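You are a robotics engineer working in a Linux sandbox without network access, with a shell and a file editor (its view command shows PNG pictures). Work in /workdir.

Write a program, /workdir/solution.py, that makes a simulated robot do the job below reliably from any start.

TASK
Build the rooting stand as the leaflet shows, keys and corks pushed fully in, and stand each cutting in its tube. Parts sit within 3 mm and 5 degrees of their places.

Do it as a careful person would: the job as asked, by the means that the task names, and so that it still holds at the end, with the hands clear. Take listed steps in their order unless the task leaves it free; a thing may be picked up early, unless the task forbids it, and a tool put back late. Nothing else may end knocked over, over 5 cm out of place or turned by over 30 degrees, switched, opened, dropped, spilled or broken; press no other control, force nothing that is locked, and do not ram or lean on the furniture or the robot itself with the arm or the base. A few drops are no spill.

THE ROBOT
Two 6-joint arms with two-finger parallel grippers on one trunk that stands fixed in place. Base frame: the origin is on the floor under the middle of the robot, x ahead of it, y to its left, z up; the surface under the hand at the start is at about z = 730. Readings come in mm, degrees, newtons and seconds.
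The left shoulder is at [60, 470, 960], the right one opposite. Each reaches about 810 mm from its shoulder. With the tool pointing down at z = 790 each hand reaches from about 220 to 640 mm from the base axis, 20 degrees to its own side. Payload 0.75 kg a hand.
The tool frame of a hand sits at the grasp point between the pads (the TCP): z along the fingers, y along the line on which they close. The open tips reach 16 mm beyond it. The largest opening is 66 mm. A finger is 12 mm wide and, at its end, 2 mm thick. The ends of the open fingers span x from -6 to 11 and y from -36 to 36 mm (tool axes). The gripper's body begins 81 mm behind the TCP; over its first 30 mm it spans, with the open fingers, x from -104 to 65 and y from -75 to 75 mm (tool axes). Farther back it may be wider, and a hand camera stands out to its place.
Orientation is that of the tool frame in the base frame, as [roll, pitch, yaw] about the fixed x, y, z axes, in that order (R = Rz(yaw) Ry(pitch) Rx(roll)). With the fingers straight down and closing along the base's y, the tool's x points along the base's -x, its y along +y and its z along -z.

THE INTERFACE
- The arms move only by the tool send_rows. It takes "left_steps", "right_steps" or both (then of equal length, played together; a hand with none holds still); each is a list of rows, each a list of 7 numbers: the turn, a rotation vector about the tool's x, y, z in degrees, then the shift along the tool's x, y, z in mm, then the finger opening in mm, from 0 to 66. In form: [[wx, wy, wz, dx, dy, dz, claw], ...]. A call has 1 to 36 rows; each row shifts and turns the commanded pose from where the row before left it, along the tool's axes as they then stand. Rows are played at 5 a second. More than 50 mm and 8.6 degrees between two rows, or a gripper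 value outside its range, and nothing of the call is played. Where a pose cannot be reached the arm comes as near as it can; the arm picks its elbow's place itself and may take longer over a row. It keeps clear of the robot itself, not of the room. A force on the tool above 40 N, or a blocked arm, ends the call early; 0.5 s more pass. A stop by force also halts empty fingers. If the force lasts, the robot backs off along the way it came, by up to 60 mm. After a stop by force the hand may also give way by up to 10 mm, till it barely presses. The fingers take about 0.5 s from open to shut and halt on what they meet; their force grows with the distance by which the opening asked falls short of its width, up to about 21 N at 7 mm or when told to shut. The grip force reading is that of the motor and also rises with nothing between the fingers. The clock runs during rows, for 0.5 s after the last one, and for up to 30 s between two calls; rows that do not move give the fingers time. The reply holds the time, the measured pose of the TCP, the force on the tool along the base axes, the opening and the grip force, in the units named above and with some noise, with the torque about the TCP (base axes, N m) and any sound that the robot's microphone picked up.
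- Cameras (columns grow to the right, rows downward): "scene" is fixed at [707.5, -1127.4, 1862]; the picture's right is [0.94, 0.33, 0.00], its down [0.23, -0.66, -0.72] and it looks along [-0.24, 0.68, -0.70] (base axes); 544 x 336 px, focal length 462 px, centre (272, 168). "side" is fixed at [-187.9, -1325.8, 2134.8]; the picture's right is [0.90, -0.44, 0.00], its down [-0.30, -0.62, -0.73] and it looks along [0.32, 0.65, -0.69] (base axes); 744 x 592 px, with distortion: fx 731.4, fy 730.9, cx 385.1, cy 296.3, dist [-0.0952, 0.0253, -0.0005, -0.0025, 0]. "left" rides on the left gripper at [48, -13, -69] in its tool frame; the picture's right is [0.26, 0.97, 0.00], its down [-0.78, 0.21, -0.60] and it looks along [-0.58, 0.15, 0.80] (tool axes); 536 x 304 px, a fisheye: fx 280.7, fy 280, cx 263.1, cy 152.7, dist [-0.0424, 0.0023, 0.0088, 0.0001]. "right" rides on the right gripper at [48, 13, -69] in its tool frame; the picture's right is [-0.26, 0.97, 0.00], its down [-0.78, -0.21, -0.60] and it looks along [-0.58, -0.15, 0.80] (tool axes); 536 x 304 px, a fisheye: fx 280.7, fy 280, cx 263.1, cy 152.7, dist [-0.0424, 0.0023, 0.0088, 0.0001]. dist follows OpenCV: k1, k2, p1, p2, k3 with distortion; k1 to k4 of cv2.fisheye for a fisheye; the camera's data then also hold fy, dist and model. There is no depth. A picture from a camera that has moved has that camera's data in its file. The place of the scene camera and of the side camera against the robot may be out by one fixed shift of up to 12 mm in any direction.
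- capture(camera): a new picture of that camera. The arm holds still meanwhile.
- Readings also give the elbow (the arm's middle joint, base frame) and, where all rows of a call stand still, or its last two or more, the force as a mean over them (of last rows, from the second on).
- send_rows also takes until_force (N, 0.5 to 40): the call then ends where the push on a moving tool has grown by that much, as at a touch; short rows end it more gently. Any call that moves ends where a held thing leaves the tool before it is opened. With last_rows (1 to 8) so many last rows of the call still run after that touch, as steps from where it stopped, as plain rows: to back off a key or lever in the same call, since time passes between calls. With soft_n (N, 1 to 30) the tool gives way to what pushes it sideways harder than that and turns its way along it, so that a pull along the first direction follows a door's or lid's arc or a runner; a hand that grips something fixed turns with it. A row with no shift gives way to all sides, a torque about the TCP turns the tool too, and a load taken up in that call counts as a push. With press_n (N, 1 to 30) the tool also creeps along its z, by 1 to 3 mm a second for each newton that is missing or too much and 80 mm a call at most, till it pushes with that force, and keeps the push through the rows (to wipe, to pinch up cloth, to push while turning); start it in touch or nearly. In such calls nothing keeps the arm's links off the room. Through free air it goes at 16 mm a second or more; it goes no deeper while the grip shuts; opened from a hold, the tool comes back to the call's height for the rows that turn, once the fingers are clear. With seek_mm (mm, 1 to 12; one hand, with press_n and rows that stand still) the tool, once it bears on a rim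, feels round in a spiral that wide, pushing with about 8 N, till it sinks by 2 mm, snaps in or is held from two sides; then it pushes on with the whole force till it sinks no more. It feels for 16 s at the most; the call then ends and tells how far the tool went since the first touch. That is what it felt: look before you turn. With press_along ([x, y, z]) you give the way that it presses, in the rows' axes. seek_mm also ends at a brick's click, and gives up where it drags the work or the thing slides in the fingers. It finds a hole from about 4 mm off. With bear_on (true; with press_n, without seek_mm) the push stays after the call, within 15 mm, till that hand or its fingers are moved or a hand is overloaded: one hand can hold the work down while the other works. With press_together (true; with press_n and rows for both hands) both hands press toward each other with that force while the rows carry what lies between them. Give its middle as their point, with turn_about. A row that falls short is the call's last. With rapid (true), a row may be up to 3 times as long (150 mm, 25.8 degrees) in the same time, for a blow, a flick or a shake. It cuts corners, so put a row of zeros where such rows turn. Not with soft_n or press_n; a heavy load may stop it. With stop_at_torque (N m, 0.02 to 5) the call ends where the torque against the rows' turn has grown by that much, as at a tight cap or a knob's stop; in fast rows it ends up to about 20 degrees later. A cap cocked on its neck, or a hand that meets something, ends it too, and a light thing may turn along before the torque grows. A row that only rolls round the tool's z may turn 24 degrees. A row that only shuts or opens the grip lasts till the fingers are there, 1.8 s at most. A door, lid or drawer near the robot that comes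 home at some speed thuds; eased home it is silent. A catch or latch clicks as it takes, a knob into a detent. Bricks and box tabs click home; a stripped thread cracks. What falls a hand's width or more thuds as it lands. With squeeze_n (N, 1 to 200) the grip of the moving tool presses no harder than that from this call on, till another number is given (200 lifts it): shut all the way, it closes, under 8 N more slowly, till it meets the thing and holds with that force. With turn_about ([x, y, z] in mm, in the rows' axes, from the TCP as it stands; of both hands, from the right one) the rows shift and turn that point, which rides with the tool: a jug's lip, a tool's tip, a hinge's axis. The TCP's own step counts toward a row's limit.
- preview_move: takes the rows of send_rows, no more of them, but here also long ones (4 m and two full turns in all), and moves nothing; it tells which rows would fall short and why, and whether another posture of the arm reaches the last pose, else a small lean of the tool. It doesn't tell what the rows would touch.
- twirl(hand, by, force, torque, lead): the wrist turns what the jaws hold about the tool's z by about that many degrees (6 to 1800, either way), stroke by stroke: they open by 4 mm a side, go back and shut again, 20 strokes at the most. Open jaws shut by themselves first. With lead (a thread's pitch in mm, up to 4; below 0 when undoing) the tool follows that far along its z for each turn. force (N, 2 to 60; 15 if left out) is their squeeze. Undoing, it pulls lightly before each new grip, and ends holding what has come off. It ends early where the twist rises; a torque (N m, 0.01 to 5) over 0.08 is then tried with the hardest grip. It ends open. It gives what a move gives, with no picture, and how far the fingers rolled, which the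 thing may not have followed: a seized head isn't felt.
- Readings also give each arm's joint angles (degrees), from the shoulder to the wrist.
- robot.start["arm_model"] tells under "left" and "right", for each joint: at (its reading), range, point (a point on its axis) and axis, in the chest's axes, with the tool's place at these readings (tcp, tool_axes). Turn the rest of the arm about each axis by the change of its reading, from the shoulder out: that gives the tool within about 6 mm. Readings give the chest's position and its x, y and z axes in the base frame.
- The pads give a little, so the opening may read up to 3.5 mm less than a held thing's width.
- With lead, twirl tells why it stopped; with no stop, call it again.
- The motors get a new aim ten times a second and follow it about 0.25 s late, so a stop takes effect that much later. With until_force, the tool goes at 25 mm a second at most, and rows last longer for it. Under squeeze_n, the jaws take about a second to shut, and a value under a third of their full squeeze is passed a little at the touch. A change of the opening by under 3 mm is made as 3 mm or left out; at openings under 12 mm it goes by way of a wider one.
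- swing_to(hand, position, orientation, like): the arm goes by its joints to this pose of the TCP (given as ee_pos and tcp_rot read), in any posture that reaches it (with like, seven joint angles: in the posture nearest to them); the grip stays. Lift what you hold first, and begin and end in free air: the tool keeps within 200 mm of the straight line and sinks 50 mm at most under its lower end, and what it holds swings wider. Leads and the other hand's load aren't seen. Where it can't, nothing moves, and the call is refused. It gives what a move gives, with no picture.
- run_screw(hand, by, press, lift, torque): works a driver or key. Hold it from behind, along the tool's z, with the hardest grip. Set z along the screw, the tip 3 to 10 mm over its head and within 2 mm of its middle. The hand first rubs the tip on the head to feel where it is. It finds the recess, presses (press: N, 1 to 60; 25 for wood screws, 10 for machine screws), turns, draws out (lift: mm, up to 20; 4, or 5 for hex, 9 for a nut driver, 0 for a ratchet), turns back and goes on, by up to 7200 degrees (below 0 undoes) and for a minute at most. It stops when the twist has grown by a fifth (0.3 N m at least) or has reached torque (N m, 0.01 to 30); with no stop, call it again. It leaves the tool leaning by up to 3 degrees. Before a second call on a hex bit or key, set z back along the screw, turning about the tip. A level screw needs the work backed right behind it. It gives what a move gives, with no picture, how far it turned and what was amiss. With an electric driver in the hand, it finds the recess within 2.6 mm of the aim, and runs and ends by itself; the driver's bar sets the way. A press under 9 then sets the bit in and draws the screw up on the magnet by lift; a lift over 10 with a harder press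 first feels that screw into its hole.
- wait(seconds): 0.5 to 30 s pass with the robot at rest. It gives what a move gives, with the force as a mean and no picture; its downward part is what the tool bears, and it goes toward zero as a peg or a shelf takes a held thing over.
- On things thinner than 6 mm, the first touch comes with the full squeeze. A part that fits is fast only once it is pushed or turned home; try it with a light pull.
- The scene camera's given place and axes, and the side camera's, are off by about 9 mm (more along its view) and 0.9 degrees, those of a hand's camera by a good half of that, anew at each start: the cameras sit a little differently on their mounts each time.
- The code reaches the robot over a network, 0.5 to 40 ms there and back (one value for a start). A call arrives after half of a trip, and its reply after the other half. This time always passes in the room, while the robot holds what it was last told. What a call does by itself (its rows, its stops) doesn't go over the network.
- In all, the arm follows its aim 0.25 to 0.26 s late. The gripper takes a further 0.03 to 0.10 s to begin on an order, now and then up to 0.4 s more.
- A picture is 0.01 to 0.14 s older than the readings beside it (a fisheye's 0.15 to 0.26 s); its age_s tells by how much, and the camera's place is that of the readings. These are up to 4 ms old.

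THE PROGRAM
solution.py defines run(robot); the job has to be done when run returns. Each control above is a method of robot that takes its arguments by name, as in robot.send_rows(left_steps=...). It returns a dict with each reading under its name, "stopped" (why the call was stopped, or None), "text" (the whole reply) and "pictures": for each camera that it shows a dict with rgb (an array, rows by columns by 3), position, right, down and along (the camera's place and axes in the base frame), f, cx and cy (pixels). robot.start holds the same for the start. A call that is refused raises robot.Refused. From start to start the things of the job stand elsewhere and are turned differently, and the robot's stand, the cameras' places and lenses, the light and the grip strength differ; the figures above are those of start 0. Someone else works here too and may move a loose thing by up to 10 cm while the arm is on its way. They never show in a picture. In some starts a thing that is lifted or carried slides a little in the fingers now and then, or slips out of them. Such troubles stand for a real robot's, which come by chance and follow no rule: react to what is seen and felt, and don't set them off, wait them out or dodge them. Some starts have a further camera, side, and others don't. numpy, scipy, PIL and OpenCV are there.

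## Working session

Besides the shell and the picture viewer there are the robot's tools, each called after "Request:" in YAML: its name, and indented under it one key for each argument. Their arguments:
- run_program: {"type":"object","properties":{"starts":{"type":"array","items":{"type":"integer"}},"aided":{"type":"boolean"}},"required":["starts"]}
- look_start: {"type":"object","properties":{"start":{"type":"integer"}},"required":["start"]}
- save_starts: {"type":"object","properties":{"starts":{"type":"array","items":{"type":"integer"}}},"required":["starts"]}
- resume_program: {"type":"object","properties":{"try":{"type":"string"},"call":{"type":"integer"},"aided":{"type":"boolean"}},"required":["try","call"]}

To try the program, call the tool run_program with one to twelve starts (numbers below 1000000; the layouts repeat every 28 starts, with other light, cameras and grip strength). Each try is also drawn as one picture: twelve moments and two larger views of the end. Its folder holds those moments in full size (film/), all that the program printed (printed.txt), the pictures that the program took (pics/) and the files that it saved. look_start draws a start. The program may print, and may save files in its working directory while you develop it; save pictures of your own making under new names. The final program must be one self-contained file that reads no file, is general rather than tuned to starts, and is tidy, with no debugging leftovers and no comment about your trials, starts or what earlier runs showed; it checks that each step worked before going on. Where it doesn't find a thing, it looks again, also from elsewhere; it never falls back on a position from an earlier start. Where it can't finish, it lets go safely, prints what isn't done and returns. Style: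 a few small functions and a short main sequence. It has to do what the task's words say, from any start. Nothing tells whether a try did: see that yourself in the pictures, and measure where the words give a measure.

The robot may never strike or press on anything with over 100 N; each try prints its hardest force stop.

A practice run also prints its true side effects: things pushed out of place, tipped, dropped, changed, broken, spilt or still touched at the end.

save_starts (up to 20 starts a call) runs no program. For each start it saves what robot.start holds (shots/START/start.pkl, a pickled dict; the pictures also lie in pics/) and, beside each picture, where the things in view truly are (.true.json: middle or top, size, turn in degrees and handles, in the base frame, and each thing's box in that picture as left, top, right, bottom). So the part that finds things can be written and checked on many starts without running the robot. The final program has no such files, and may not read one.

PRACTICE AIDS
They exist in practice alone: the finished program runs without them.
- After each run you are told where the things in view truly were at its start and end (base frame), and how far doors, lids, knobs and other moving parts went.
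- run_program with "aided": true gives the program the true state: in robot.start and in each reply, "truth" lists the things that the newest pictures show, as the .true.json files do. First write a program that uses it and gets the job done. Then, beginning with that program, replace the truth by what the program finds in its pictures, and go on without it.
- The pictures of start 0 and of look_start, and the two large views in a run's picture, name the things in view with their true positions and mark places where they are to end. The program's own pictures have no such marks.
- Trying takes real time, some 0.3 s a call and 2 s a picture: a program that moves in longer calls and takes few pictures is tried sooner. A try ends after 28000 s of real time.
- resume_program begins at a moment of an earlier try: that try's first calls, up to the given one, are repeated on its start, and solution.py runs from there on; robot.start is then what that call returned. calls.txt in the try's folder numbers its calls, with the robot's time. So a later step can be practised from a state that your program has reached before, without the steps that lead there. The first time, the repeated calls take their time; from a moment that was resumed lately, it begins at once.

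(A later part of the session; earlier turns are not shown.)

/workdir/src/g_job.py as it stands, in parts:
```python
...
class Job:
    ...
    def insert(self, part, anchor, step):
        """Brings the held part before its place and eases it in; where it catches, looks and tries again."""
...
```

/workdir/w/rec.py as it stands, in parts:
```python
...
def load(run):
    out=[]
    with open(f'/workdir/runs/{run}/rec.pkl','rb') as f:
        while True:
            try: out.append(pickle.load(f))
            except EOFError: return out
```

```bash
cd /workdir; cat src/f_plan.py; cat w/x_dev.py; cat w/rng.sh w/raw.py w/sm.py
```

```text
# ---------------------------------------------------------------- planning

UP = np.array([0, 0, 1.])
PAD = shift(4.5, 0, 8)
BODY = ([(0, y, -97, 18) for y in (-62, -31, 0, 31, 62)] + [(48, y, -85, 21) for y in (-12, 12)]
        + [(-40, 0, -110, 28), (-70, 0, -112, 28), (-94, 0, -118, 28), (0, 0, -128, 26), (0, 0, -165, 35), (0, 0, -200, 33)])
DETOURS = np.radians([(0, -back, bend, 0, 0, 0) for back, bend in ((0, 0), (5, 0), (10, 0), (18, 0), (30, 0), (20, 25), (40, 40))])
PLATFORM = Part(Kind("robot", "", Solid([box(-100, 177, -600, 600, -50, 105)], step=50)), shift(z=TABLE))

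Grasp = namedtuple("Grasp", "tool width opening rank")
Move = namedtuple("Move", "comfort arm grasp width opening start end")


def finger_spheres():
    """Rows of (x, y, z, radius) that fill one shut finger."""
    rows = []
    for z in (12, 8, 3, -3, -10, -19, -30, -44, -60, -76):
        x0, x1, y0, y1 = (np.interp(z, (-56, -31, 13), v) for v in ((-27, -16, -.5), (29, 18, 9.6), (3.4, 3.4, -.6), (27, 20.5, .2)))
        r = (y1 - y0) / 2
        rows += [(x, y0 + r, z, r) for x in np.linspace(x0 + r, x1 - r, 3)]
    return np.array(rows)


HAND = np.r_[finger_spheres(), finger_spheres() * [1, -1, 1, 1], BODY]
HAND_OPENS = np.outer(np.sign(HAND[:, 1]) * (HAND[:, 2] > -80), [0, .5, 0])


def clearance(centres, radii, obstacles):
    """How far each set of spheres keeps from the table and the obstacles, up to 30 mm."""
    gaps = np.minimum(centres[..., 2] - TABLE, 30 + radii).ravel()
    points = centres.reshape(-1, 3).T.copy()
    low, high = (points - gaps).min(1, initial=np.inf), (points + gaps).max(1, initial=-np.inf)
    for part in obstacles:
        bulk, M = part.kind.bulk, part.pose
        corners = apply(M, bulk.corners)
        if (corners.max(0) > low).all() and (corners.min(0) < high).all():
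            local = M[:3, :3].T @ (points - M[:3, 3:])
            near = np.flatnonzero(np.maximum(bulk.low[:, None] - local, local - bulk.high[:, None]).max(0) < gaps)
            for some in np.split(near, range(1000, len(near), 1000)):
                gaps[some] = np.minimum(gaps[some], bulk.distance(local[:, some].T, True))
    return gaps.reshape(centres.shape[:-1]) - radii


def hand_room(side, poses, openings, obstacles):
    """The clearance of the hand and the forearm in each pose; the thin fingertips may come closer than the rest."""
    hand = apply(poses, HAND[:, :3] + np.multiply.outer(openings, HAND_OPENS))
    forearm = apply(tool_pose(side, joints_for(side, poses), 3), np.outer(np.arange(60, 300, 40), UP))
    gaps = clearance(np.concatenate([hand, forearm], 1), np.r_[HAND[:, 3], [34] * 6], obstacles)
    leeway = np.r_[np.interp(HAND[:, 2], (-80, -20, 12), (-6, 0, 4)), [-6] * 6]
    return np.maximum(gaps + leeway, np.minimum(gaps, gaps / 4)).min(-1)


def part_room(kind, poses, obstacles):
    points = np.concatenate(kind.bulk.frames)
    return clearance(apply(poses, points[::1 + len(points) // 60]), 0, obstacles).min(-1)


def joint_room(side, poses):
    """How many degrees the joints keep from their limits."""
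    joints = joints_for(side, poses)
    return np.minimum(joints - JOINT_LOW, JOINT_HIGH - joints).min(-1) / DEG


def retreats(poses):
    """Two ways to draw the open fingers off what they pinch: straight back, or as steeply up as they allow."""
    steep = poses.copy()
    steep[..., :3, 3] += 35 * unit(UP - poses[..., :3, 1] * poses[..., 2:3, 1])
    return np.array([poses @ shift(z=-35), steep])


def comfort(side, poses, openings, ways, obstacles):
    """How well the hand can work at each pose, also when shifted by each way and when drawn back (0 if it can't)."""
    def room_at(stations, among, wanted):
        room, fit = np.zeros(len(poses)), np.flatnonzero(wanted > 0)
        for some in np.split(fit, range(400, len(fit), 400)):
            room[some] = hand_room(side, stations[some], openings[some], among)
        return room

    stations = np.array([poses, poses @ shift(z=-35), *(shift(*way) @ poses for way in ways)])
    joints = joints_for(side, stations)
    ease = joint_room(side, stations).min(0) * (np.ptp(joints, axis=0).max(-1) < 60 * DEG) * (poses[:, 2, 2] < .1)
    room = room_at(poses, obstacles, room_at(poses, obstacles[-1:], ease))
    back, steep = retreats(poses)
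    behind = room_at(back, obstacles, room)
    room = np.minimum(room, np.maximum(behind, room_at(steep, obstacles, room * (behind < 4))))
    lean, camera_up = np.arccos(np.clip(-poses[:, 2, 2], -1, 1)), poses[:, 2, 0]
    steadiness = np.interp(joints[0, :, 2] / DEG, (20, 65), (.5, 1))
    return (np.clip(ease / 10, 0, 1) ** .5 * np.clip(room / 10, 0, 1) * np.exp(-lean ** 2 / 2) * steadiness
            * np.interp(camera_up, (-1, -.2), (.3, 1)))


def grasps(kind):
    """Rows of: the tool's pose in a part's frame, the part's width there, the opening before, and a rank."""
    leans = (spin(1, np.arange(36) * 10 * DEG)[:, None] @ circle(2)).reshape(-1, 4, 4) @ inv(PAD)
    leans = leans @ shift(z=-2.5 * (kind is KEY))
    return [Grasp(shift(*point) @ turn(z=angle * DEG) @ lean, width, min(width + gap, 66), .8 if i else 1)
            for i, (point, angle, width) in enumerate(PINCHES[kind]) for gap in (10, 20) for lean in leans]


def reachings(arms, kind, place, obstacles, ways=(45 * UP,), choice=None):
    """For each arm, each grasp's comfort at the best of the place's like turns, and that turn of the place."""
    tools, _, openings, ranks = map(np.array, zip(*choice or grasps(kind)))
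    places, found = place @ kind.symmetries, {}
    for arm in arms:
        values = comfort(arm.side, (places[:, None] @ tools).reshape(-1, 4, 4), np.tile(openings, len(places)), ways,
                         [*obstacles, Part(kind, place)]).reshape(len(places), -1)
        found[arm] = values.max(0) * ranks, places[values.argmax(0)]
    return found


def odd_grasps(arms, part, obstacles):
    """The best of many grasps that lie at random between the usual ones, for a round part in a tight place."""
    heights, width, rated = [point[2] for point, _, _ in PINCHES[part.kind]], PINCHES[part.kind][0][2], []
    for _ in range(8):
        choice = [Grasp(shift(z=z) @ turn(z=a) @ turn(y=b) @ inv(PAD), width, width + 10, 1)
                  for z, a, b in RANDOM.uniform((min(heights), 0, 0), (max(heights), 7, 7), (800, 3))]
        found = reachings(arms, part.kind, part.pose, obstacles, choice=choice)
        rated += zip(np.max([values for values, _ in found.values()], 0), choice)
    return [grasp for _, grasp in sorted(rated, key=lambda r: -r[0])[:40]]


def usable(choice, found):
    """Leaves out the grasps that no arm can use, but for the first."""
    keep = np.r_[0, np.flatnonzero(sum(values for values, _ in found.values()))]
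    return [choice[i] for i in keep], {arm: [column[keep] for column in found[arm]] for arm in found}


def best_move(choice, taking, putting):
    """The arm and the grasp that are most comfortable both for taking a part and for putting it down."""
    moves = []
    for arm in taking:
        (first, starts), (second, ends) = taking[arm], putting[arm]
        i = (first * second).argmax()
        moves.append(Move(first[i] * second[i], arm, *choice[i][:3], starts[i], ends[i]))
    return max(moves, key=lambda move: move.comfort)


def free_spots(kind, parts, edge):
    """Poses in which such a part could be let go on the table, on a mat or in a rack, each with how it then rests."""
    grid = np.array(list(itertools.product(np.arange(edge + 45, 600, 15), np.arange(-300, 400, 15), (TABLE, TABLE + 8))))
    ring = np.r_[[(0, 0, 12)], turned((12, kind.size / 2 + 8))[::2]]
    grid = grid[abs(clearance(grid[:, None] + ring, 0, parts) - 12).max(1) < 1.5]
    roominess = np.minimum(clearance(grid[:, None] + turned((30, 25), (60, 45))[::4], 0, parts).mean(1), 29)
    places, spots = [], []
    for focus in ((430, 20), (350, 250), (350, -200), (430, 20), (400, 150), (400, -100)):
        merit = roominess - norm(grid[:, :2] - focus, axis=1) / 30 - 100 * sum(norm(grid - p, axis=1) < 70 for p in places)
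        places += list(grid[np.argsort(-merit)[:1]])
    for place, tilt in itertools.product(places, SET_DOWN.get(kind, [])):
        M = turn(*np.radians(tilt))
        for heading in turn(z=RANDOM.uniform(0, 1)) @ circle(8):
            turns = heading @ M, heading @ min(kind.rests, key=lambda rest: norm(rest - M))
            spots.append([shift(*place - [*apply(T, kind.middle)[:2], apply(T, kind.solid.corners)[:, 2].min()]) @ T for T in turns])
    for mat, hole in itertools.product([p for p in parts if p.kind is RIGHT_MAT], RACK_HOLES.get(kind, [])):
        if part_room(kind, mat.pose[None] @ shift(*hole) @ shift(z=38), parts) > 2:
            spots += [(M, M) for M in mat.pose @ shift(*hole) @ circle(12)[:1 if kind is TUBE else 6]]
    return spots


def stopover(arms, part, putting, spots, obstacles):
    """The best move to one of these spots, counting in how well the part can go on from there."""
    kind, best = part.kind, Move(0, *[None] * 6)
    choice = grasps(kind) + (odd_grasps(arms, part, obstacles) if kind in (TUBE, CORK) else [])
    first, taking = usable(choice, reachings(arms, kind, part.pose, obstacles, choice=choice))
    second, putting = usable(grasps(kind), putting)
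    for spot, settled in spots:
        move = best_move(first, taking, reachings(arms, kind, spot, obstacles, choice=first))
        if move.comfort > best.comfort:
            onward = best_move(second, reachings(arms, kind, settled, obstacles, choice=second), putting)
            merit = move.comfort * (.02 + onward.comfort) * (1 if norm(rotvec(inv(spot) @ settled)) < 10 * DEG else .5)
            best = max(best, move._replace(comfort=merit), key=lambda m: m.comfort)
    return best


def drag(arms, stations, obstacles):
    """The arm and the grasp that are most comfortable for drawing the base through these poses."""
    choice = [grasp._replace(tool=end @ grasp.tool) for end in BASE.symmetries for grasp in grasps(BASE)]
    tools, _, openings, ranks = map(np.array, zip(*choice))
    moves = []
    for arm in arms:
        values = np.min([comfort(arm.side, M @ tools, openings, [], [*obstacles, Part(BASE, M)]) for M in stations], 0)
        values *= ranks * (abs(np.diff(joints_for(arm.side, stations[:, None] @ tools), axis=0)).max((0, 2)) < 60 * DEG)
        moves.append(Move(values.max(), arm, *choice[values.argmax()][:3], stations[0], stations[-1]))
    return max(moves, key=lambda move: move.comfort)


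def room_with_load(arm, joints, parts):
    """The clearance of the arm and of what it holds, in each of these postures."""
    poses, obstacles = tool_pose(arm.side, joints), [p for p in parts if p.holder is not arm] + arm.partner.body
    rooms = [part_room(p.kind, poses @ inv(arm.pose) @ p.pose, obstacles) for p in parts if p.holder is arm]
    return np.min([hand_room(arm.side, poses, np.full(len(poses), arm.width), obstacles), *rooms], 0)


def route(arm, joints, parts):
    """Joint angles that lead to the given ones, by such detours as are needed to keep clear, or None."""
    ends, best = np.array([arm.joints, joints]), (-np.inf,)
    usual = sorted(np.array(list(itertools.product(DETOURS, repeat=2))), key=lambda pair: abs(pair).sum())
    for i in range(len(usual) + 150):
        detours = usual[i] if i < len(usual) else best[1] + RANDOM.normal(size=(2, 6)) * np.eye(2)[i % 2, :, None] * 7 * DEG
        vias = np.clip(ends + detours, np.minimum(ends, JOINT_LOW), np.maximum(ends, JOINT_HIGH))
        corners = [ends[0], *vias[np.any(detours, axis=1)], ends[1]]
        path = np.r_[ends[:1], sweep(arm.side, corners, 12)]
        room, places = room_with_load(arm, path, parts), tool_pose(arm.side, path)[:, :3, 3]
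        slopes = [room[k] + .2 * norm(places - places[k], axis=1) - 2 for k in (0, -1)]
        spare, floor = (room - np.minimum(np.minimum(*slopes), 18)).min(), min(room[0], 2) - 3
        best = max(best, (spare + 3 * min(room.min() - floor, 0), detours, corners, room.min() > floor), key=lambda b: b[0])
        if best[0] > -3 * (i >= len(usual)) or room[-1] < floor:
            break
    return sweep(arm.side, best[2]) if best[3] else None


def viewpoints(arm, place, distance, count, parts, steep=.85):
    """Joint angles from which the arm's camera sees the place from well apart, the nearest first."""
    leans = spin(1, np.radians([180, 165, 150, 135, 120, 105]))
    turns = shift(*place) @ (circle(16)[:, None, None] @ leans[:, None] @ circle(12)).reshape(-1, 4, 4)
    joints = np.zeros((0, 6))
    for farther in (1, 1.25, 1.5, 1.8):
        if len(joints) < 25:
            poses = turns @ shift(*-apply(arm.mount[0], farther * distance * unit(np.array([0, -.3, 1]))))
            more = joints_for(arm.side, poses[joint_room(arm.side, poses) > 4])
            joints = np.r_[joints, more[room_with_load(arm, more, parts) > 18]]
    eyes = (tool_pose(arm.side, joints) @ arm.mount[0])[:, :3, 3]
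    lines = place + (eyes - place)[:, None] * np.linspace(.15, .8, 12)[:, None]
    merit = np.clip(clearance(lines, 0, [p for p in parts if not p.covers(place)] + arm.partner.body).min(1), 0, 8) / 8
    chosen, directions = [arm.joints], unit(eyes - place)
    apart = 1 - 2 * abs(directions[:, 2] - steep)
    for _ in range(min(count, len(joints))):
        i = (merit + apart - .12 * norm(joints - chosen[-1], axis=1)).argmax()
        apart = np.minimum(apart, 1.3 * norm(np.cross(directions, directions[i]), axis=1))
        chosen.append(joints[i])
    return chosen[1:]
import sys,pickle,time,os,io,json,traceback; sys.path.insert(0,'/workdir/w'); import rec
np.set_printoptions(precision=1,suppress=True,linewidth=200)
CFG=json.load(open('/workdir/w/cfg.json'))
KINDS={k.name:k for k in(BASE,WIDE_RAIL,NARROW_RAIL,UPRIGHT,KEY,TUBE,CORK,*CUTTINGS,LEFT_MAT,RIGHT_MAT,TRAY,LEAFLET,GAP,CLUTTER,PLATFORM.kind,HAND_BULK,FOREARM)}
CLASSES={c.__name__:c for c in(Job,Arm,Part,Slack,Step,Move,View)}
LOG=None; T0=time.process_time()
def log(*a):
    if LOG: print(f'[{ROBOT.n}]',*a,file=LOG,flush=True)
class Saver(pickle.Pickler):
    def persistent_id(s,o):
        if isinstance(o,Kind): return 'k'+o.name
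        if isinstance(o,rec.Rec): return 'robot'
        if isinstance(o,type) and o.__name__ in CLASSES: return 'c'+o.__name__
    def reducer_override(s,o):
        if type(o) in(Job,Arm,Part,Slack): return object.__new__,(type(o),),o.__dict__
        if type(o) is View: return object.__new__,(View,),dict(o.__dict__,shades={},rgb=o.rgb.astype(np.float16))
        return NotImplemented
def restore(path,robot):
    class L(pickle.Unpickler):
        def persistent_load(s,i): return robot if i=='robot' else KINDS[i[1:]] if i[0]=='k' else CLASSES[i[1:]]
    return L(open(path,'rb')).load()
def dpose(A,B): D=inv(B)@A; return np.r_[A[:3,3]-B[:3,3],B[:3,:3]@rotvec(D)/DEG]
def brief(M): return f"({M[0,3]:.0f},{M[1,3]:.0f},{M[2,3]-TABLE:.0f})t{np.arccos(np.clip(M[2,2],-1,1))/DEG:.0f}h{np.arctan2(M[1,0],M[0,0])/DEG:.0f}"
def wrap(owner,name,after):
    f=getattr(owner,name) if not isinstance(owner,dict) else owner[name]
    def g(*a,**k):
        r=f(*a,**k); after(r,*a,**k); return r
    owner.__setitem__(name,g) if isinstance(owner,dict) else setattr(owner,name,g)
def said():
    t=ROBOT.last['text']; return ' '.join(l[:160] for l in t.split('\n') if any(w in l.lower() for w in('sound','stop','reach','click','felt','seek','press')))
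def rel(job,p):
    M=inv(job.base.pose)@p.pose; return f"{M[:3,3]} z{M[:2,2]/DEG} h{np.arctan2(M[1,0],M[0,0])/DEG:.1f}"
def true_rel(p=None):
    T=ROBOT.last.get('truth') or []; b=[t for t in T if t['name']=='stand base']
    if not b: return ''
    B=shift(*b[0]['centre'])@turn(z=b[0]['yaw']*DEG)@shift(z=-10); out='TRUE '
    for t in T:
        c=apply(inv(B),t['centre'])
        if t is not b[0] and (p is None or t['name'].split()[-1] in(p.kind.name.split()[-1],'collar'*(p.kind is CORK)) and norm(np.array(t['centre'])-p.middle)<30+60*(p.kind in CUTTINGS)) and abs(c[0])<150 and abs(c[1])<30: out+=f"{t['name'][-4:]}{c.round()}t{t['tilt']} "
    return out
def true_abs(p):
    T=[t for t in ROBOT.last.get('truth') or [] if t['name'].split()[-1] in(p.kind.name.split()[-1],'collar'*(p.kind is CORK))]
    if not T: return ''
    t=min(T,key=lambda t:norm(t['centre']-p.middle)); return f"TRUE d{(p.middle-t['centre']).round()}t{t.get('tilt')}"
def dump(name,job,views):
    for i,v in enumerate(views):
        im=cv2.resize((255*(np.clip(v.rgb[...,::-1],0,255)/255)**.7).astype(np.uint8),None,fx=2,fy=2,interpolation=cv2.INTER_CUBIC)
        for p in job.parts:
            if p.kind in PINCHES and norm(p.middle-v.eye)<330:
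                for u in (v.project(apply(p.pose_in(v),seen_edges(v,p,job.parts)[0]))+.5)*2-.5: cv2.circle(im,(int(round(u[0])),int(round(u[1]))),1,(255,255,0) if not isinstance(p.holder,Arm) else(0,0,255),-1)
        cv2.imwrite(f'd{ROBOT.n:04d}_{name}{i}.jpg',im)
wrap(Arm,'line',lambda r,a,t,*x,**k: log('  line',dpose(a.pose,t),'F',a.force,'' if r else 'STOP',said()))
wrap(Arm,'grip',lambda r,a,o,**k: log('  grip',o,a.width,said()))
wrap(Job,'travel',lambda r,j,a,q: log('  go' if r else 'NOWAY',a.side,(q/DEG).round(),'err',dpose(a.pose,tool_pose(a.side,q))[:3],said()))
wrap(globals(),'search',lambda r,k,*a,**kw: log('search',k.name,[f'{brief(p.pose)} {p.match:.2f}+{p.likeness:.2f}' for p in r]))
wrap(Job,'locate',lambda r,j,p: (log('located',p.kind.name,brief(p.pose),true_abs(p)),CFG.get('dump') and dump('loc',j,r)))
wrap(Job,'set_aside',lambda r,j,p,*a: log('aside',p.kind.name,brief(p.pose),true_abs(p)))
wrap(Job,'aside',lambda m,j,p,*a: log('plan',f'{m.comfort:.4f}',m.comfort and (m.arm.side,brief(m.end))))
wrap(Job,'take',lambda r,j,p,m,*a: log('took',p.kind.name,f'm{p.match:.2f} comfort {m.comfort:.2f} w{m.width} lean {np.arccos(-m.arm.pose[2,2])/DEG:.0f} {m.arm.side}',brief(p.pose)))
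def _sight(vs,j,p,an,n):
    log('sight',rel(j,p),f'm{p.match:.2f} hand',(inv(p.holder.pose)@p.pose)[:3,3],'base',brief(an.pose),f'{an.match:.2f}',true_rel(p))
    if CFG.get('dump'): dump('sight',j,vs)
wrap(Job,'sight',_sight)
def _check(r,j,p,*a):
    log('checked',f'{r:.1f}',rel(j,p),f'm{p.match:.2f} base {j.base.match:.2f}',true_rel(p))
    if CFG.get('dump'): dump('check',j,LAST[-2:])
import collections; LAST=[]; wrap(Arm,'look',lambda r,a: (LAST.append(r),LAST.__delitem__(slice(0,-4)))); wrap(Job,'check',_check)
wrap(Arm,'send',lambda r,a,aims,**k: ('press_n' in k or 'sound' in ROBOT.last['text'].lower()) and log('  pushed' if k else '  heard',brief(a.pose),a.force,said()))
_init=Failed.__init__
Failed.__init__=lambda s,m: (_init(s,m),log('FAIL',m))[0]
def run(robot):
    global LOG,ROBOT
    ROBOT=robot=rec.Rec(robot); LOG=open('log.txt','w')
    if CFG.get('resume'):
        robot.n,first,job=restore('/workdir/runs/'+CFG['resume'],robot)
    else: first,job=0,Job(robot)
    stages=[job.survey,job.move_base]+[lambda s=s: job.fit(s) for s in STEPS]
    try:
        for i in range(first,min(CFG.get('stop',99),len(stages))):
            pickle.dump([(p.kind.name,p.pose) for p in job.parts],open(f'parts{i}.pkl','wb')); log('==== stage',i,f'cpu {time.process_time()-T0:.0f}'); job.attempt(stages[i])
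            Saver(open(f'ck{i+1}.pkl','wb')).dump((robot.n,i+1,job)); log('ck',i+1)
    except BaseException: log(traceback.format_exc()); print(traceback.format_exc()[-100:])
    for a in job.arms:
        with suppress(Failed): job.park(a)
    log('end',true_rel())
#!/bin/bash
# rng.sh run from to [grep -v pattern]: compact log between call numbers
f=$(ls -d /workdir/runs/$1 | sort | head -1)/log.txt
awk -F'[][]' -v a=$2 -v b=$3 '$2+0>=a && $2+0<=b' $f | grep -Ev "${4:-NEVER}" | sed 's/  */ /g;s/\[ /[/g;s/ \]/]/g;s/\b0\.\([0-9]\)/.\1/g;s/\. / /g;s/\.\]/]/g;s/^\[\([0-9]*\)\]/\1/' | cut -c1-${W:-190}
import sys; sys.path.insert(0,'/workdir/w'); import rec,numpy as np
np.set_printoptions(precision=1,suppress=True,linewidth=200)
L=rec.load(sys.argv[1])
for i in range(int(sys.argv[2]),int(sys.argv[3])+1):
    n,kw,r=L[i]
    if n!='send_rows': continue
    h='left' if 'left_steps' in kw else 'right'; rows=np.array(kw[h+'_steps']); q=np.delete(r[h+'_joint angles'] if h+'_joint angles' in r else r[h+'_joint_angles'],2)
    print(i,h[0],len(rows),'t',r['time_s'],q,'F',np.array(r[h+'_contact_force']),r['text'].split('\n')[0][:int(sys.argv[4]) if len(sys.argv)>4 else 0])
# sm.py run : per-stage summary
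import sys,glob,re
for d in sorted(glob.glob(f'/workdir/runs/{sys.argv[1]}*')):
    out=''; 
    for l in open(d+'/log.txt'):
        m=re.match(r'\[(\d+)\] +(\S+)(.*)',l)
        if not m:
            if 'Error' in l or 'Failed:' in l: out+=' !'+l.strip()[:70]
            continue
        n,w,r=m.groups()
        if w=='====': out+=f" |{r.split()[1]}@{n} "
        elif w in('took','sight','aside','located','pushed','checked'): out+={'took':'T','sight':'s','aside':'A','located':'L','pushed':'P','checked':'c'}[w]
        elif w=='FAIL': out+=f'!{r.strip()[:45]}!'
        elif 'STOP' in r: out+='#'
    print(d.split('_start')[1],out,f'end@{n}')
```

```bash
cd /workdir; python3 w/sm.py 017; cat w/rec.py; cat w/stops.py
```

```text
30  |0@0  |1@50 LTL |2@77 LTssc |3@113 LTssc |4@164 LTssc |5@208 LTssc |6@250 LTsscc |7@304 LTssccc |8@371 LTssc |9@426 LTssc |10@477 LTssALTssssssss!the tube won't go in!ssLTssALTssc |11@745 LTsscPc |12@803 LTssALTsscPc |13@890 LTssALTsscPc |14@986 c#c |15@1013 !the key isn't in its place!!the key isn't to be seen!!the key isn't to be seen!!the key isn't to be seen!!the key isn't to be seen! !<run_path>.Failed: the key isn't to be seen end@1255
32  |0@0  |1@50 LTssssssALTL |2@165 LTssc |3@206 L!the upright has been moved!LTssc |4@258 LTssc |5@307 LTssc |6@345 LTssALTssALTsscc |7@476 LTssALTsscc |8@570 LTssc |9@626 LTssc |10@682 LTssc |11@747 LTsscPc |12@801 LTsscPc |13@872 !the cork isn't to be seen!L!the cork can't be reached!L!the cork can't be reached!LTssALTsscPc |14@1074 cc |15@1099 cc |16@1123 L!the green cutting has been moved!LTssc |17@1188 LTssc |18@1248 LTssc |19@1313 cc |20@1337 cc end@1367
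34  |0@0  |1@50 LT!the tube has slipped out of the fingers!LTL |2@93 LTssc |3@128 LTssc |4@167 LTssc |5@212 LTssc |6@253 LTss!the key isn't in its place!!the key isn't to be seen!L####TssALTss!the key isn't in its place!!the arm was stopped on its way!!the arm was stopped on its way! !<run_path>.Failed: the arm was stopped on its way!the arm was stopped on its way! end@435
36  |0@0  |1@50 LTssALTL |2@115 LTssssc |3@179 LTssc |4@227 LTssc |5@267 LTssssc |6@335 LTsscc |7@394 LTssALTssccc |8@501 LTssc |9@562 LTssc |10@613 LTssALTssc |11@693 LTsscPc |12@745 LTsscPc |13@801 L!the arm was stopped on its way!L!the arm was stopped on its way!L!the arm was stopped on its way!LTssscPc |14@900 cc |15@925 cc |16@952 LTssc |17@998 LTssc |18@1046 LTssc |19@1094 c |20@1102 c!there is no room for the hand!c!there is no room for the hand!c!there is no room for the hand!cc end@1149
38  |0@0  |1@50 LTL |2@79 LTsssssc |3@160 LTssc |4@203 LTs#!the wide rail has slipped out of the fingers!!the arm was stopped on its way!!the arm was stopped on its way!!the arm was stopped on its way!!the arm was stopped on its way! !<run_path>.Failed: the arm was stopped on its way end@247
40  |0@0  |1@50 LTL |2@74 LTssc |3@116 LTssc |4@156 LTssc |5@207 LTssc |6@249 LTssccc |7@321 LTssALTsscc |8@422 LTssc |9@482 LTssc |10@533 LTssc |11@582 LTsscPc |12@635 LTsscPc |13@695 LT!the arm was stopped on its way!s####sLTssALTsscPc |14@841 cc |15@866 cc |16@895 L!the green cutting has been moved!L!the green cutting has been moved!L!the green cutting has been moved!LTssc |17@1002 L!the purple cutting has been moved!L!the purple cutting has been moved!L!the purple cutting has been moved!L!the purple cutting has been moved!L!the purple cutting has been moved! !<run_path>.Failed: the purple cutting has been moved end@1056
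41  |0@0  |1@50 LTssALTL |2@114 LTssc |3@147 LTssc |4@186 LTssc |5@231 LTssc |6@270 LTsscc |7@326 LTss!the key isn't in its place!LTssALTssALTsscc |8@539 LTssc |9@588 LTssc |10@636 LTssALTssc |11@716 LTsscPc |12@784 LTsscPc |13@840 LTs#s!the cork isn't in its place!!the cork isn't to be seen!!no cork is to be found!!no cork is to be found!!no cork is to be found! !<run_path>.Failed: no cork is to be found end@1059
46  |0@0  |1@50 LTL |2@76 LTssc |3@113 LTssc |4@151 LTssc |5@194 LTssc |6@236 LTsscc |7@294 LTsscc |8@351 LTssc |9@406 LTssc |10@465 LTssALTssALT#!the tube has slipped out of the fingers!!the tube isn't to be seen!LTssc |11@670 LTsscPcPcPc |12@755 LTsscPc |13@813 LTsscPc |14@869 cc |15@893 cc |16@921 LTssc |17@999 LTssc |18@1057 LTssc |19@1125 cc |20@1150 cc end@1180
50  |0@0  |1@50 LTssALTssALTL |2@145 LTssc |3@180 LTssc |4@221 LTsssc |5@279 LTssc |6@321 LTsscc |7@381 LTssALTssALTssccc |8@528 LTssc |9@577 LTssc |10@634 LTssc |11@681 LTsscPc |12@730 LTsscPc |13@786 L#!the cork isn't between the fingers!!the cork isn't to be seen!!the cork isn't to be seen!!the cork isn't to be seen!L!the cork can't be reached! !<run_path>.Failed: the cork can't be reached end@1022
51  |0@0  |1@50 LTssALTssALTL |2@170 LTssc |3@214 LTssssc |4@279 LTssc |5@327 LTssc |6@370 LTsscc |7@437 LTsscc |8@499 LTssc |9@551 LTssssc |10@634 LTssALTssc |11@722 LTsscPc |12@779 LTsscPc |13@849 LTsscPc |14@900 cc |15@927 ccc |16@969 LTssc |17@1017 LTssc |18@1065 L!the arm was stopped on its way!L!the arm was stopped on its way!L!the arm was stopped on its way!LTssc |19@1182 cc |20@1211 ccc end@1257
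import pickle,time,cv2,numpy as np
def pack(r):
    r=dict(r); r['pictures']={k:dict(p,rgb=cv2.imencode('.png',p['rgb'])[1]) for k,p in (r.get('pictures') or {}).items()}; return r
def unpack(r):
    r=dict(r); r['pictures']={k:dict(p,rgb=cv2.imdecode(p['rgb'],1)) for k,p in r['pictures'].items()}; return r
class Rec:
    def __init__(s,robot): s.robot=robot; s.start=robot.start; s.Refused=robot.Refused; s.f=open('rec.pkl','wb'); s.n=0; s.last=robot.start; s.truth={}; s.log('start',{},robot.start)
    def log(s,name,kw,r): pickle.dump((name,kw,pack(r)),s.f); s.f.flush()
    def __getattr__(s,name):
        def call(**kw):
            r=getattr(s.robot,name)(**kw); s.n+=1; s.log(name,kw,r); s.last=r; return r
        return call
def load(run):
    out=[]
    with open(f'/workdir/runs/{run}/rec.pkl','rb') as f:
        while True:
            try: out.append(pickle.load(f))
            except EOFError: return out
import sys,glob; sys.path.insert(0,'/workdir/w'); import rec,re
for d in sorted(glob.glob(f'/workdir/runs/{sys.argv[1]}*')):
    L=rec.load(d.split('/')[-1]); last=''
    for i,(n,kw,r) in enumerate(L):
        t=r.get('text','')
        if r.get('stopped') or 'out of reach' in t or 'sound' in t.lower():
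            m=' '.join(l for l in t.split('\n') if re.search('reach|ound|topped|left the',l))[:int(sys.argv[2])]
            key=re.sub(r'[\d.]+','',m)
            print(d.split('start')[1],i,'"' if key==last else m,end=' ' if key==last else '\n'); last=key
```

```bash
cd /workdir; cat > w/txt.py <<'E'
import sys; sys.path.insert(0,'/workdir/w'); import rec
L=rec.load(sys.argv[1])
for i in sys.argv[2:]:
    n,kw,r=L[int(i)]
    print('---',i,n,{k:(len(v) if 'steps' in k else v) for k,v in kw.items()}); print('\n'.join(l[:330] for l in r['text'].split('\n') if not l.startswith(('left_','right_','chest','time_s','truth','  '))) [:900])
E
grep -n "pushed" runs/017_start51/log.txt | head -3; python3 w/txt.py 017_start51 770 1076; python3 w/txt.py 017_start40 720 734; python3 w/txt.py 017_start30 1001
```

```text
726:[773]   pushed (397,40,133)t177h15 [ 2.  -3.2 29.9] 
790:[843]   pushed (351,18,132)t177h-90 [ 1.1 -3.7 30. ] 
839:[895]   pushed (298,13,133)t177h-75 [-0.5  4.2 29.1] 
--- 770 send_rows {'left_steps': 2}
left joints allow a turn about the tool's z of: [60.0, -290.0]
--- 1076 send_rows {'right_steps': 36}
right hand out of reach, approached as far as the arm can: row 32 (row 32: the arm would meet the robot's body; short by 4.0 mm and 5.0 degrees)
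right joints allow a turn about the tool's z of: [0.0, -250.0]
--- 720 send_rows {'left_steps': 3}
left joints allow a turn about the tool's z of: [290.0, -50.0]
stops so far: 1, the hardest at 40 N
stopped in row 3 (left hand): the force on the tool passed its limit at 40 N (the readings are from after the stop); the commanded pose is now the measured one
--- 734 send_rows {'right_steps': 2}
right hand out of reach, approached as far as the arm can: row 1 (row 1: joint 2 at its end (1 is at the shoulder); short by 4.0 mm and 1.0 degrees)
right joints allow a turn about the tool's z of: [180.0, -160.0]
stops so far: 1, the hardest at 40 N
--- 1001 send_rows {'left_steps': 3}
left joints allow a turn about the tool's z of: [180.0, -160.0]
stops so far: 1
stopped in row 3 (left hand): the arm was blocked (hand on something outside); the commanded pose is now the measured one
```

```bash
cd /workdir; W=170 w/rng.sh 017_start34 253 350 'line|grip'
```

```text
253 checked .4 [.8 -.6 76.2] z[.2 -.1] h0.1 m0.74 base .74 TRUE rail[-1 0 81]t0 
253 ck 6
253 ==== stage 6 cpu 170
254 go right [-20 -15 100 0 85 0] err [-2.9 3.1 -3.4] 
256 go left [-18 25 111 3 74 -57] err [-2.1 1.1 .2] 
258 go left [17 9 140 -40 48 -101] err [-.2 .2 2.4] 
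260 go left [-12 -9 155 -9 19 -11] err [.7 .3 1.4] 
261 search key ['(305,408,10)t1h14 .71+.46']
261 located key (305,408,10)t1h14 TRUE d[-6 2 2]t0
263 go left [-16 5 142 1 33 -31] err [-.9 -1.5 -2.5] 
272 took key m0.71 comfort 1.00 w13.6 lean 1 left (311,406,13)t1h14
274 go left [-70 29 90 0 61 -100] err [.1 -1.2 -3.3] 
275 go right [38 25 91 46 76 -84] err [1.3 .4 -1.6] 
277 go right [105 33 77 -43 86 55] err [4.6 -1.8 -1] 
279 sight [-140.8 .9 81.3] z[2.6 -.6] h-.5 m0.72 hand [-5.4 .4 29.8] base (345,109,0)t0h30 .72 TRUE key[140 0 90]t3 
294 sight [-116.8 -.1 85.7] z[-.7 -.4] h-.3 m0.69 hand [-6 .5 30.8] base (347,111,0)t0h30 .56 TRUE key[130 -0 96]t1 
302 go right [97 38 72 -45 80 49] err [2.7 -.1 .7] 
305 go left [20 -15 100 -0 85 -0] err [-2.2 -1 2.1] 
306 go right [78 40 56 -15 81 20] err [1.5 -1.7 -.4] 
308 go right [49 61 28 43 103 17] err [1.9 .7 -1.2] 
310 go right [63 55 26 15 100 88] err [-2.9 1 -1.6] 
311 FAIL the key isn't in its place
312 go right [-20 -15 100 0 85 0] err [-7.4 6 -13.1] 
314 go left [-43 23 96 -33 66 18] err [4 1.8 -3.5] 
316 go left [-72 45 58 19 100 -20] err [.8 .4 -2.3] 
318 go left [-43 56 46 -31 111 -76] err [3.6 2.4 -.7] 
319 search key []
320 go left [-26 32 59 -43 102 -106] err [2 1.7 -1.4] 
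322 go left [-82 17 70 15 91 -111] err [-1.5 .7 -.8] 
324 go left [-32 -27 132 -46 57 -42] err [-.7 2.6 -3.3] 
325 search key []
326 go left [-49 8 120 -36 34 -22] err [0 2.6 -2.4] 
328 go left [-35 29 95 -47 72 -88] err [.2 -.5 -.8] 
330 go left [-65 37 68 6 89 -95] err [-2.8 -1.1 .7] 
331 search key []
331 FAIL the key isn't to be seen
332 go left [-44 26 112 0 71 -60] err [-2.4 3.5 .1] 
334 go left [-6 26 127 -38 64 -53] err [-2.7 1.3 -1.5] 
336 go left [-35 -5 155 -26 19 -4] err [.5 .7 2.9] 
337 search key []
337 located key (249,309,8)t90h130 TRUE d[-5 2 1]t90
337 plan .0008 ('left', '(425,56,7)t90h-175')
339 go left [-44 10 140 1 29 -85] err [-1.4 -1.2 -1.9] 
348 took key m0.76 comfort .00 w16.5 lean 2 left (251,309,17)t92h131
350 go left [-48 59 51 0 70 -143] err [-1.8 .5 -4.2] stops so far: 4, the hardest at 50 N
```

```bash
cd /workdir; W=150 w/rng.sh 017_start34 272 312 'go '; python3 w/raw.py 017_start34 294 303; ls runs/017_start34/ | grep -E 'd0(27|28|29|30|31)'; ls runs/017_start34/film
```

```text
272 grip 0 12.9 
272 took key m0.71 comfort 1.00 w13.6 lean 1 left (311,406,13)t1h14
273 line [1.3 -1.6 .5 -.3 -.1 -.3] F [.4 .1 -6.6] 
274 grip 66 66.0 
279 sight [-140.8 .9 81.3] z[2.6 -.6] h-.5 m0.72 hand [-5.4 .4 29.8] base (345,109,0)t0h30 .72 TRUE key[140 0 90]t3 
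280 line [-1.5 -.3 -1.9 0 .8 .1] F [-.1 -4.2 -5.4] 
281 line [-2.4 -1.3 -.4 -.3 .1 .1] F [1.4 -11.1 -2.2] 
282 line [-.7 -1.9 1.4 -.2 -.3 -.2] F [-5.7 5.9 0] 
283 line [-1 -1.5 .8 -.2 -.1 -.5] F [-1.3 -1.9 1.3] 
284 line [-1.8 .4 -1.2 .2 0 -.5] F [-1.3 -6 2.1] 
285 line [-2.2 -1.3 .3 0 -.1 -.4] F [-.4 -3.4 -4.4] 
286 line [-2.6 -.6 -.9 .2 -.1 -.2] F [.4 -9.1 -1.1] 
287 line [-1.1 0 -.6 .2 -.1 -0] F [-1.1 -5.6 -5.2] 
288 line [-2.5 -1.2 -.3 .1 -.1 -.1] F [2.1 -9.9 -2.9] 
289 line [-2.3 .2 -1.1 .2 -.1 -.1] F [-1.3 -3.6 -4.2] 
290 line [-1.9 -2.6 1.9 -0 -.2 .1] F [-1.8 -1.9 -1.1] 
292 line [-1.3 -0 -.7 .3 0 -.3] F [1.4 -6.9 -4.3] 
292 grip 66 66.0 
294 sight [-116.8 -.1 85.7] z[-.7 -.4] h-.3 m0.69 hand [-6 .5 30.8] base (347,111,0)t0h30 .56 TRUE key[130 -0 96]t1 
295 line [-2.6 -.8 -1.1 .1 -.3 -.3] F [2 -12.5 -1.6] 
296 line [-1.1 -1.4 .1 -.1 -.2 -0] F [-3.5 1.4 -3.7] 
297 line [-3.1 -1.3 -.5 .1 -0 -.3] F [-1.3 -5.7 -2.2] 
299 line [-1.6 .2 -1.7 .2 .1 -0] F [1 -8.7 -3.3] 
300 grip 33.6 33.8 
301 line [5.3 1.6 -.6 .2 -.4 .5] F [1.4 -1.4 -5.3] 
301 grip 66 66.0 
305 grip 66 66.0 
311 FAIL the key isn't in its place
295 l 2 t 559.1 [67.  27.9 91.8 -0.1 58.  94. ] F [  2.  -12.5  -1.6] 
296 l 2 t 560.1 [66.6 27.9 91.6  0.  58.2 93.9] F [-3.5  1.4 -3.7] 
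297 l 2 t 561.0 [66.5 27.9 91.8  0.1 58.2 93.4] F [-1.3 -5.7 -2.2] 
298 l 12 t 564.0 [66.4 28.3 91.6 -0.1 58.2 93.6] F [-5.2  6.3  1.3] 
299 l 2 t 565.0 [66.  28.  92.   0.2 58.2 93.2] F [ 1.  -8.7 -3.3] 
300 l 4 t 566.7 [65.2 27.9 92.  -0.3 58.2 93.2] F [ 3.2 -5.6 -4. ] 
301 l 5 t 568.2 [64.8 25.1 89.4 -0.7 63.6 93.3] F [ 1.4 -1.4 -5.3] 
302 r 4 t 569.6 [ 94.9  38.1  72.1 -42.6  79.7  49. ] F [ 0.2 -9.1  1.4] 
d0279_sight0.jpg
d0279_sight1.jpg
d0279_sight2.jpg
d0294_sight0.jpg
d0294_sight1.jpg
00_0s.png
01_32s.png
02_55s.png
03_82s.png
04_166s.png
05_212s.png
06_277s.png
07_343s.png
08_428s.png
09_530s.png
10_667s.png
11_812s.png
```

```bash
cd /workdir; W=170 w/rng.sh 017_start34 50 93 'line|grip'; cat w/mo.py; cat w/zoom.py
```

```text
50 search base ['(532,120,9)t0h-97 .41+.43']
50 search wide rail ['(464,458,8)t0h-180 .74+.67']
50 search narrow rail ['(465,378,8)t0h-180 .73+.53']
50 search mat with the holder ['(434,384,-0)t0h0 .68+.56']
50 search mat with the racks ['(436,-103,0)t0h-1 .71+.54']
50 search upright ['(550,305,13)t0h-90 .71+.43', '(462,305,14)t0h-90 .71+.41']
50 search leaflet ['(687,62,5)t0h7 .74+.56']
50 search tray ['(427,-352,-4)t0h0 .71+.58']
50 search green cutting ['(435,-170,10)t2h-26 .74+.25']
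50 search purple cutting ['(534,-171,9)t2h154 .76+.30']
50 search red cutting ['(335,-169,10)t2h155 .75+.28']
50 search key ['(305,408,9)t3h13 .79+.42', '(249,308,8)t91h131 .77+.34']
50 search cork ['(526,-113,8)t0h67 .64+.66', '(367,-108,8)t0h-77 .68+.66', '(272,-131,8)t0h-120 .70+.64']
50 search tube ['(315,122,15)t91h152 .76+.52', '(444,-90,8)t0h-1 .76+.41', '(601,-58,9)t87h-86 .74+.45']
50 ck 1
50 ==== stage 1 cpu 89
51 go right [-20 -15 100 0 85 0] err [-1.5 1.6 .8] 
52 go left [-39 32 94 -34 62 24] err [-1 -2 -2] 
54 go left [-70 53 54 20 96 -20] err [-2.6 -.7 -.7] 
56 go left [-45 57 46 -21 99 -105] err [2.4 2.2 .8] 
57 search tube ['(318,21,14)t91h-0 .76+.47']
57 located tube (318,21,14)t91h-0 TRUE d[-4 2 1]t90
57 plan .4369 ('left', '(231,174,13)t90h25')
59 go left [-52 36 92 -8 56 41] err [-.2 2.9 -.3] 
66 took tube m0.77 comfort .44 w25.6 lean 8 left (318,19,15)t90h-175
68 FAIL the tube has slipped out of the fingers
70 go left [-37 16 108 16 27 94] err [1.3 .1 1.2] 
72 go left [-61 41 75 49 68 135] err [-1.3 .2 -4.8] 
74 go left [-24 54 36 -15 90 149] err [1.2 1.3 -.7] 
75 search base ['(521,136,1)t0h84 .71+.73']
75 located base (521,136,1)t0h84 TRUE d[-5 1 1]t0
77 go left [-30 56 51 0 73 65] err [-2.1 1.1 -3.6] 
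82 took base m0.72 comfort .22 w24.6 lean 0 left (521,137,1)t0h85
88 go left [-37 30 80 -13 78 94] err [.5 -2 2.6] 
90 go left [-70 44 59 27 90 152] err [-3.9 -1.4 -2.4] 
92 go left [-83 14 122 59 55 27] err [-.7 2.6 -.8] 
93 search base ['(345,107,1)t0h30 .77+.77']
93 located base (345,107,1)t0h30 TRUE d[-5 1 1]t0
93 ck 2
93 ==== stage 2 cpu 145
import sys,glob,cv2,numpy as np
# mo.py run cols scale patterns...
run=glob.glob(f'/workdir/runs/{sys.argv[1]}*')[0]; cols=int(sys.argv[2]); sc=float(sys.argv[3])
fs=[f for p in sys.argv[4:] for f in sorted(glob.glob(f'{run}/{p}*'))]
ims=[cv2.resize(cv2.imread(f),None,fx=sc,fy=sc,interpolation=cv2.INTER_AREA) for f in fs]
h,w=max(i.shape[0] for i in ims),max(i.shape[1] for i in ims)
ims=[cv2.putText(cv2.copyMakeBorder(i,0,h-i.shape[0],0,w-i.shape[1],0),f.split('/')[-1][:-4],(4,h-6),0,.45,(0,255,255)) for i,f in zip(ims,fs)]
ims+=[0*ims[0]]*(-len(ims)%cols)
cv2.imwrite('/workdir/w/a.png',np.vstack([np.hstack(ims[i:i+cols]) for i in range(0,len(ims),cols)]))
# zoom.py run name half scale calls... : crops of raw pictures round the true place of a thing
exec(open('/workdir/w/off.py').read()); exec(open('/workdir/w/x_dev.py').read())
def replay(run,ck):
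    L=rec.load(run); rb=Stub(None); n,_,job=restore(f'/workdir/runs/{run}/ck{ck}.pkl',rb)
    def view(i):
        j=max(j for j in range(i) if 'left_ee_pos' in L[j][2]); [a.take(L[j][2]) for a in job.arms]
        rb.next=rec.unpack(L[i][2]); v=job.arms[L[i][1]['camera']=='right'].look(); v.truth=L[i][2].get('truth'); return v
    return L,job,view
def grid(ims,cols):
    ims=ims+[0*ims[0]]*(-len(ims)%cols); cv2.imwrite('/workdir/w/a.png',np.vstack([np.hstack(ims[i:i+cols]) for i in range(0,len(ims),cols)]))
def caps(L,a,b): return [i for i in range(a,b+1) if L[i][0]=='capture']
```

```bash
cd /workdir; python3 w/mo.py 017_start34 2 0.6 d0279 d0294
```

```text
(no output)
```

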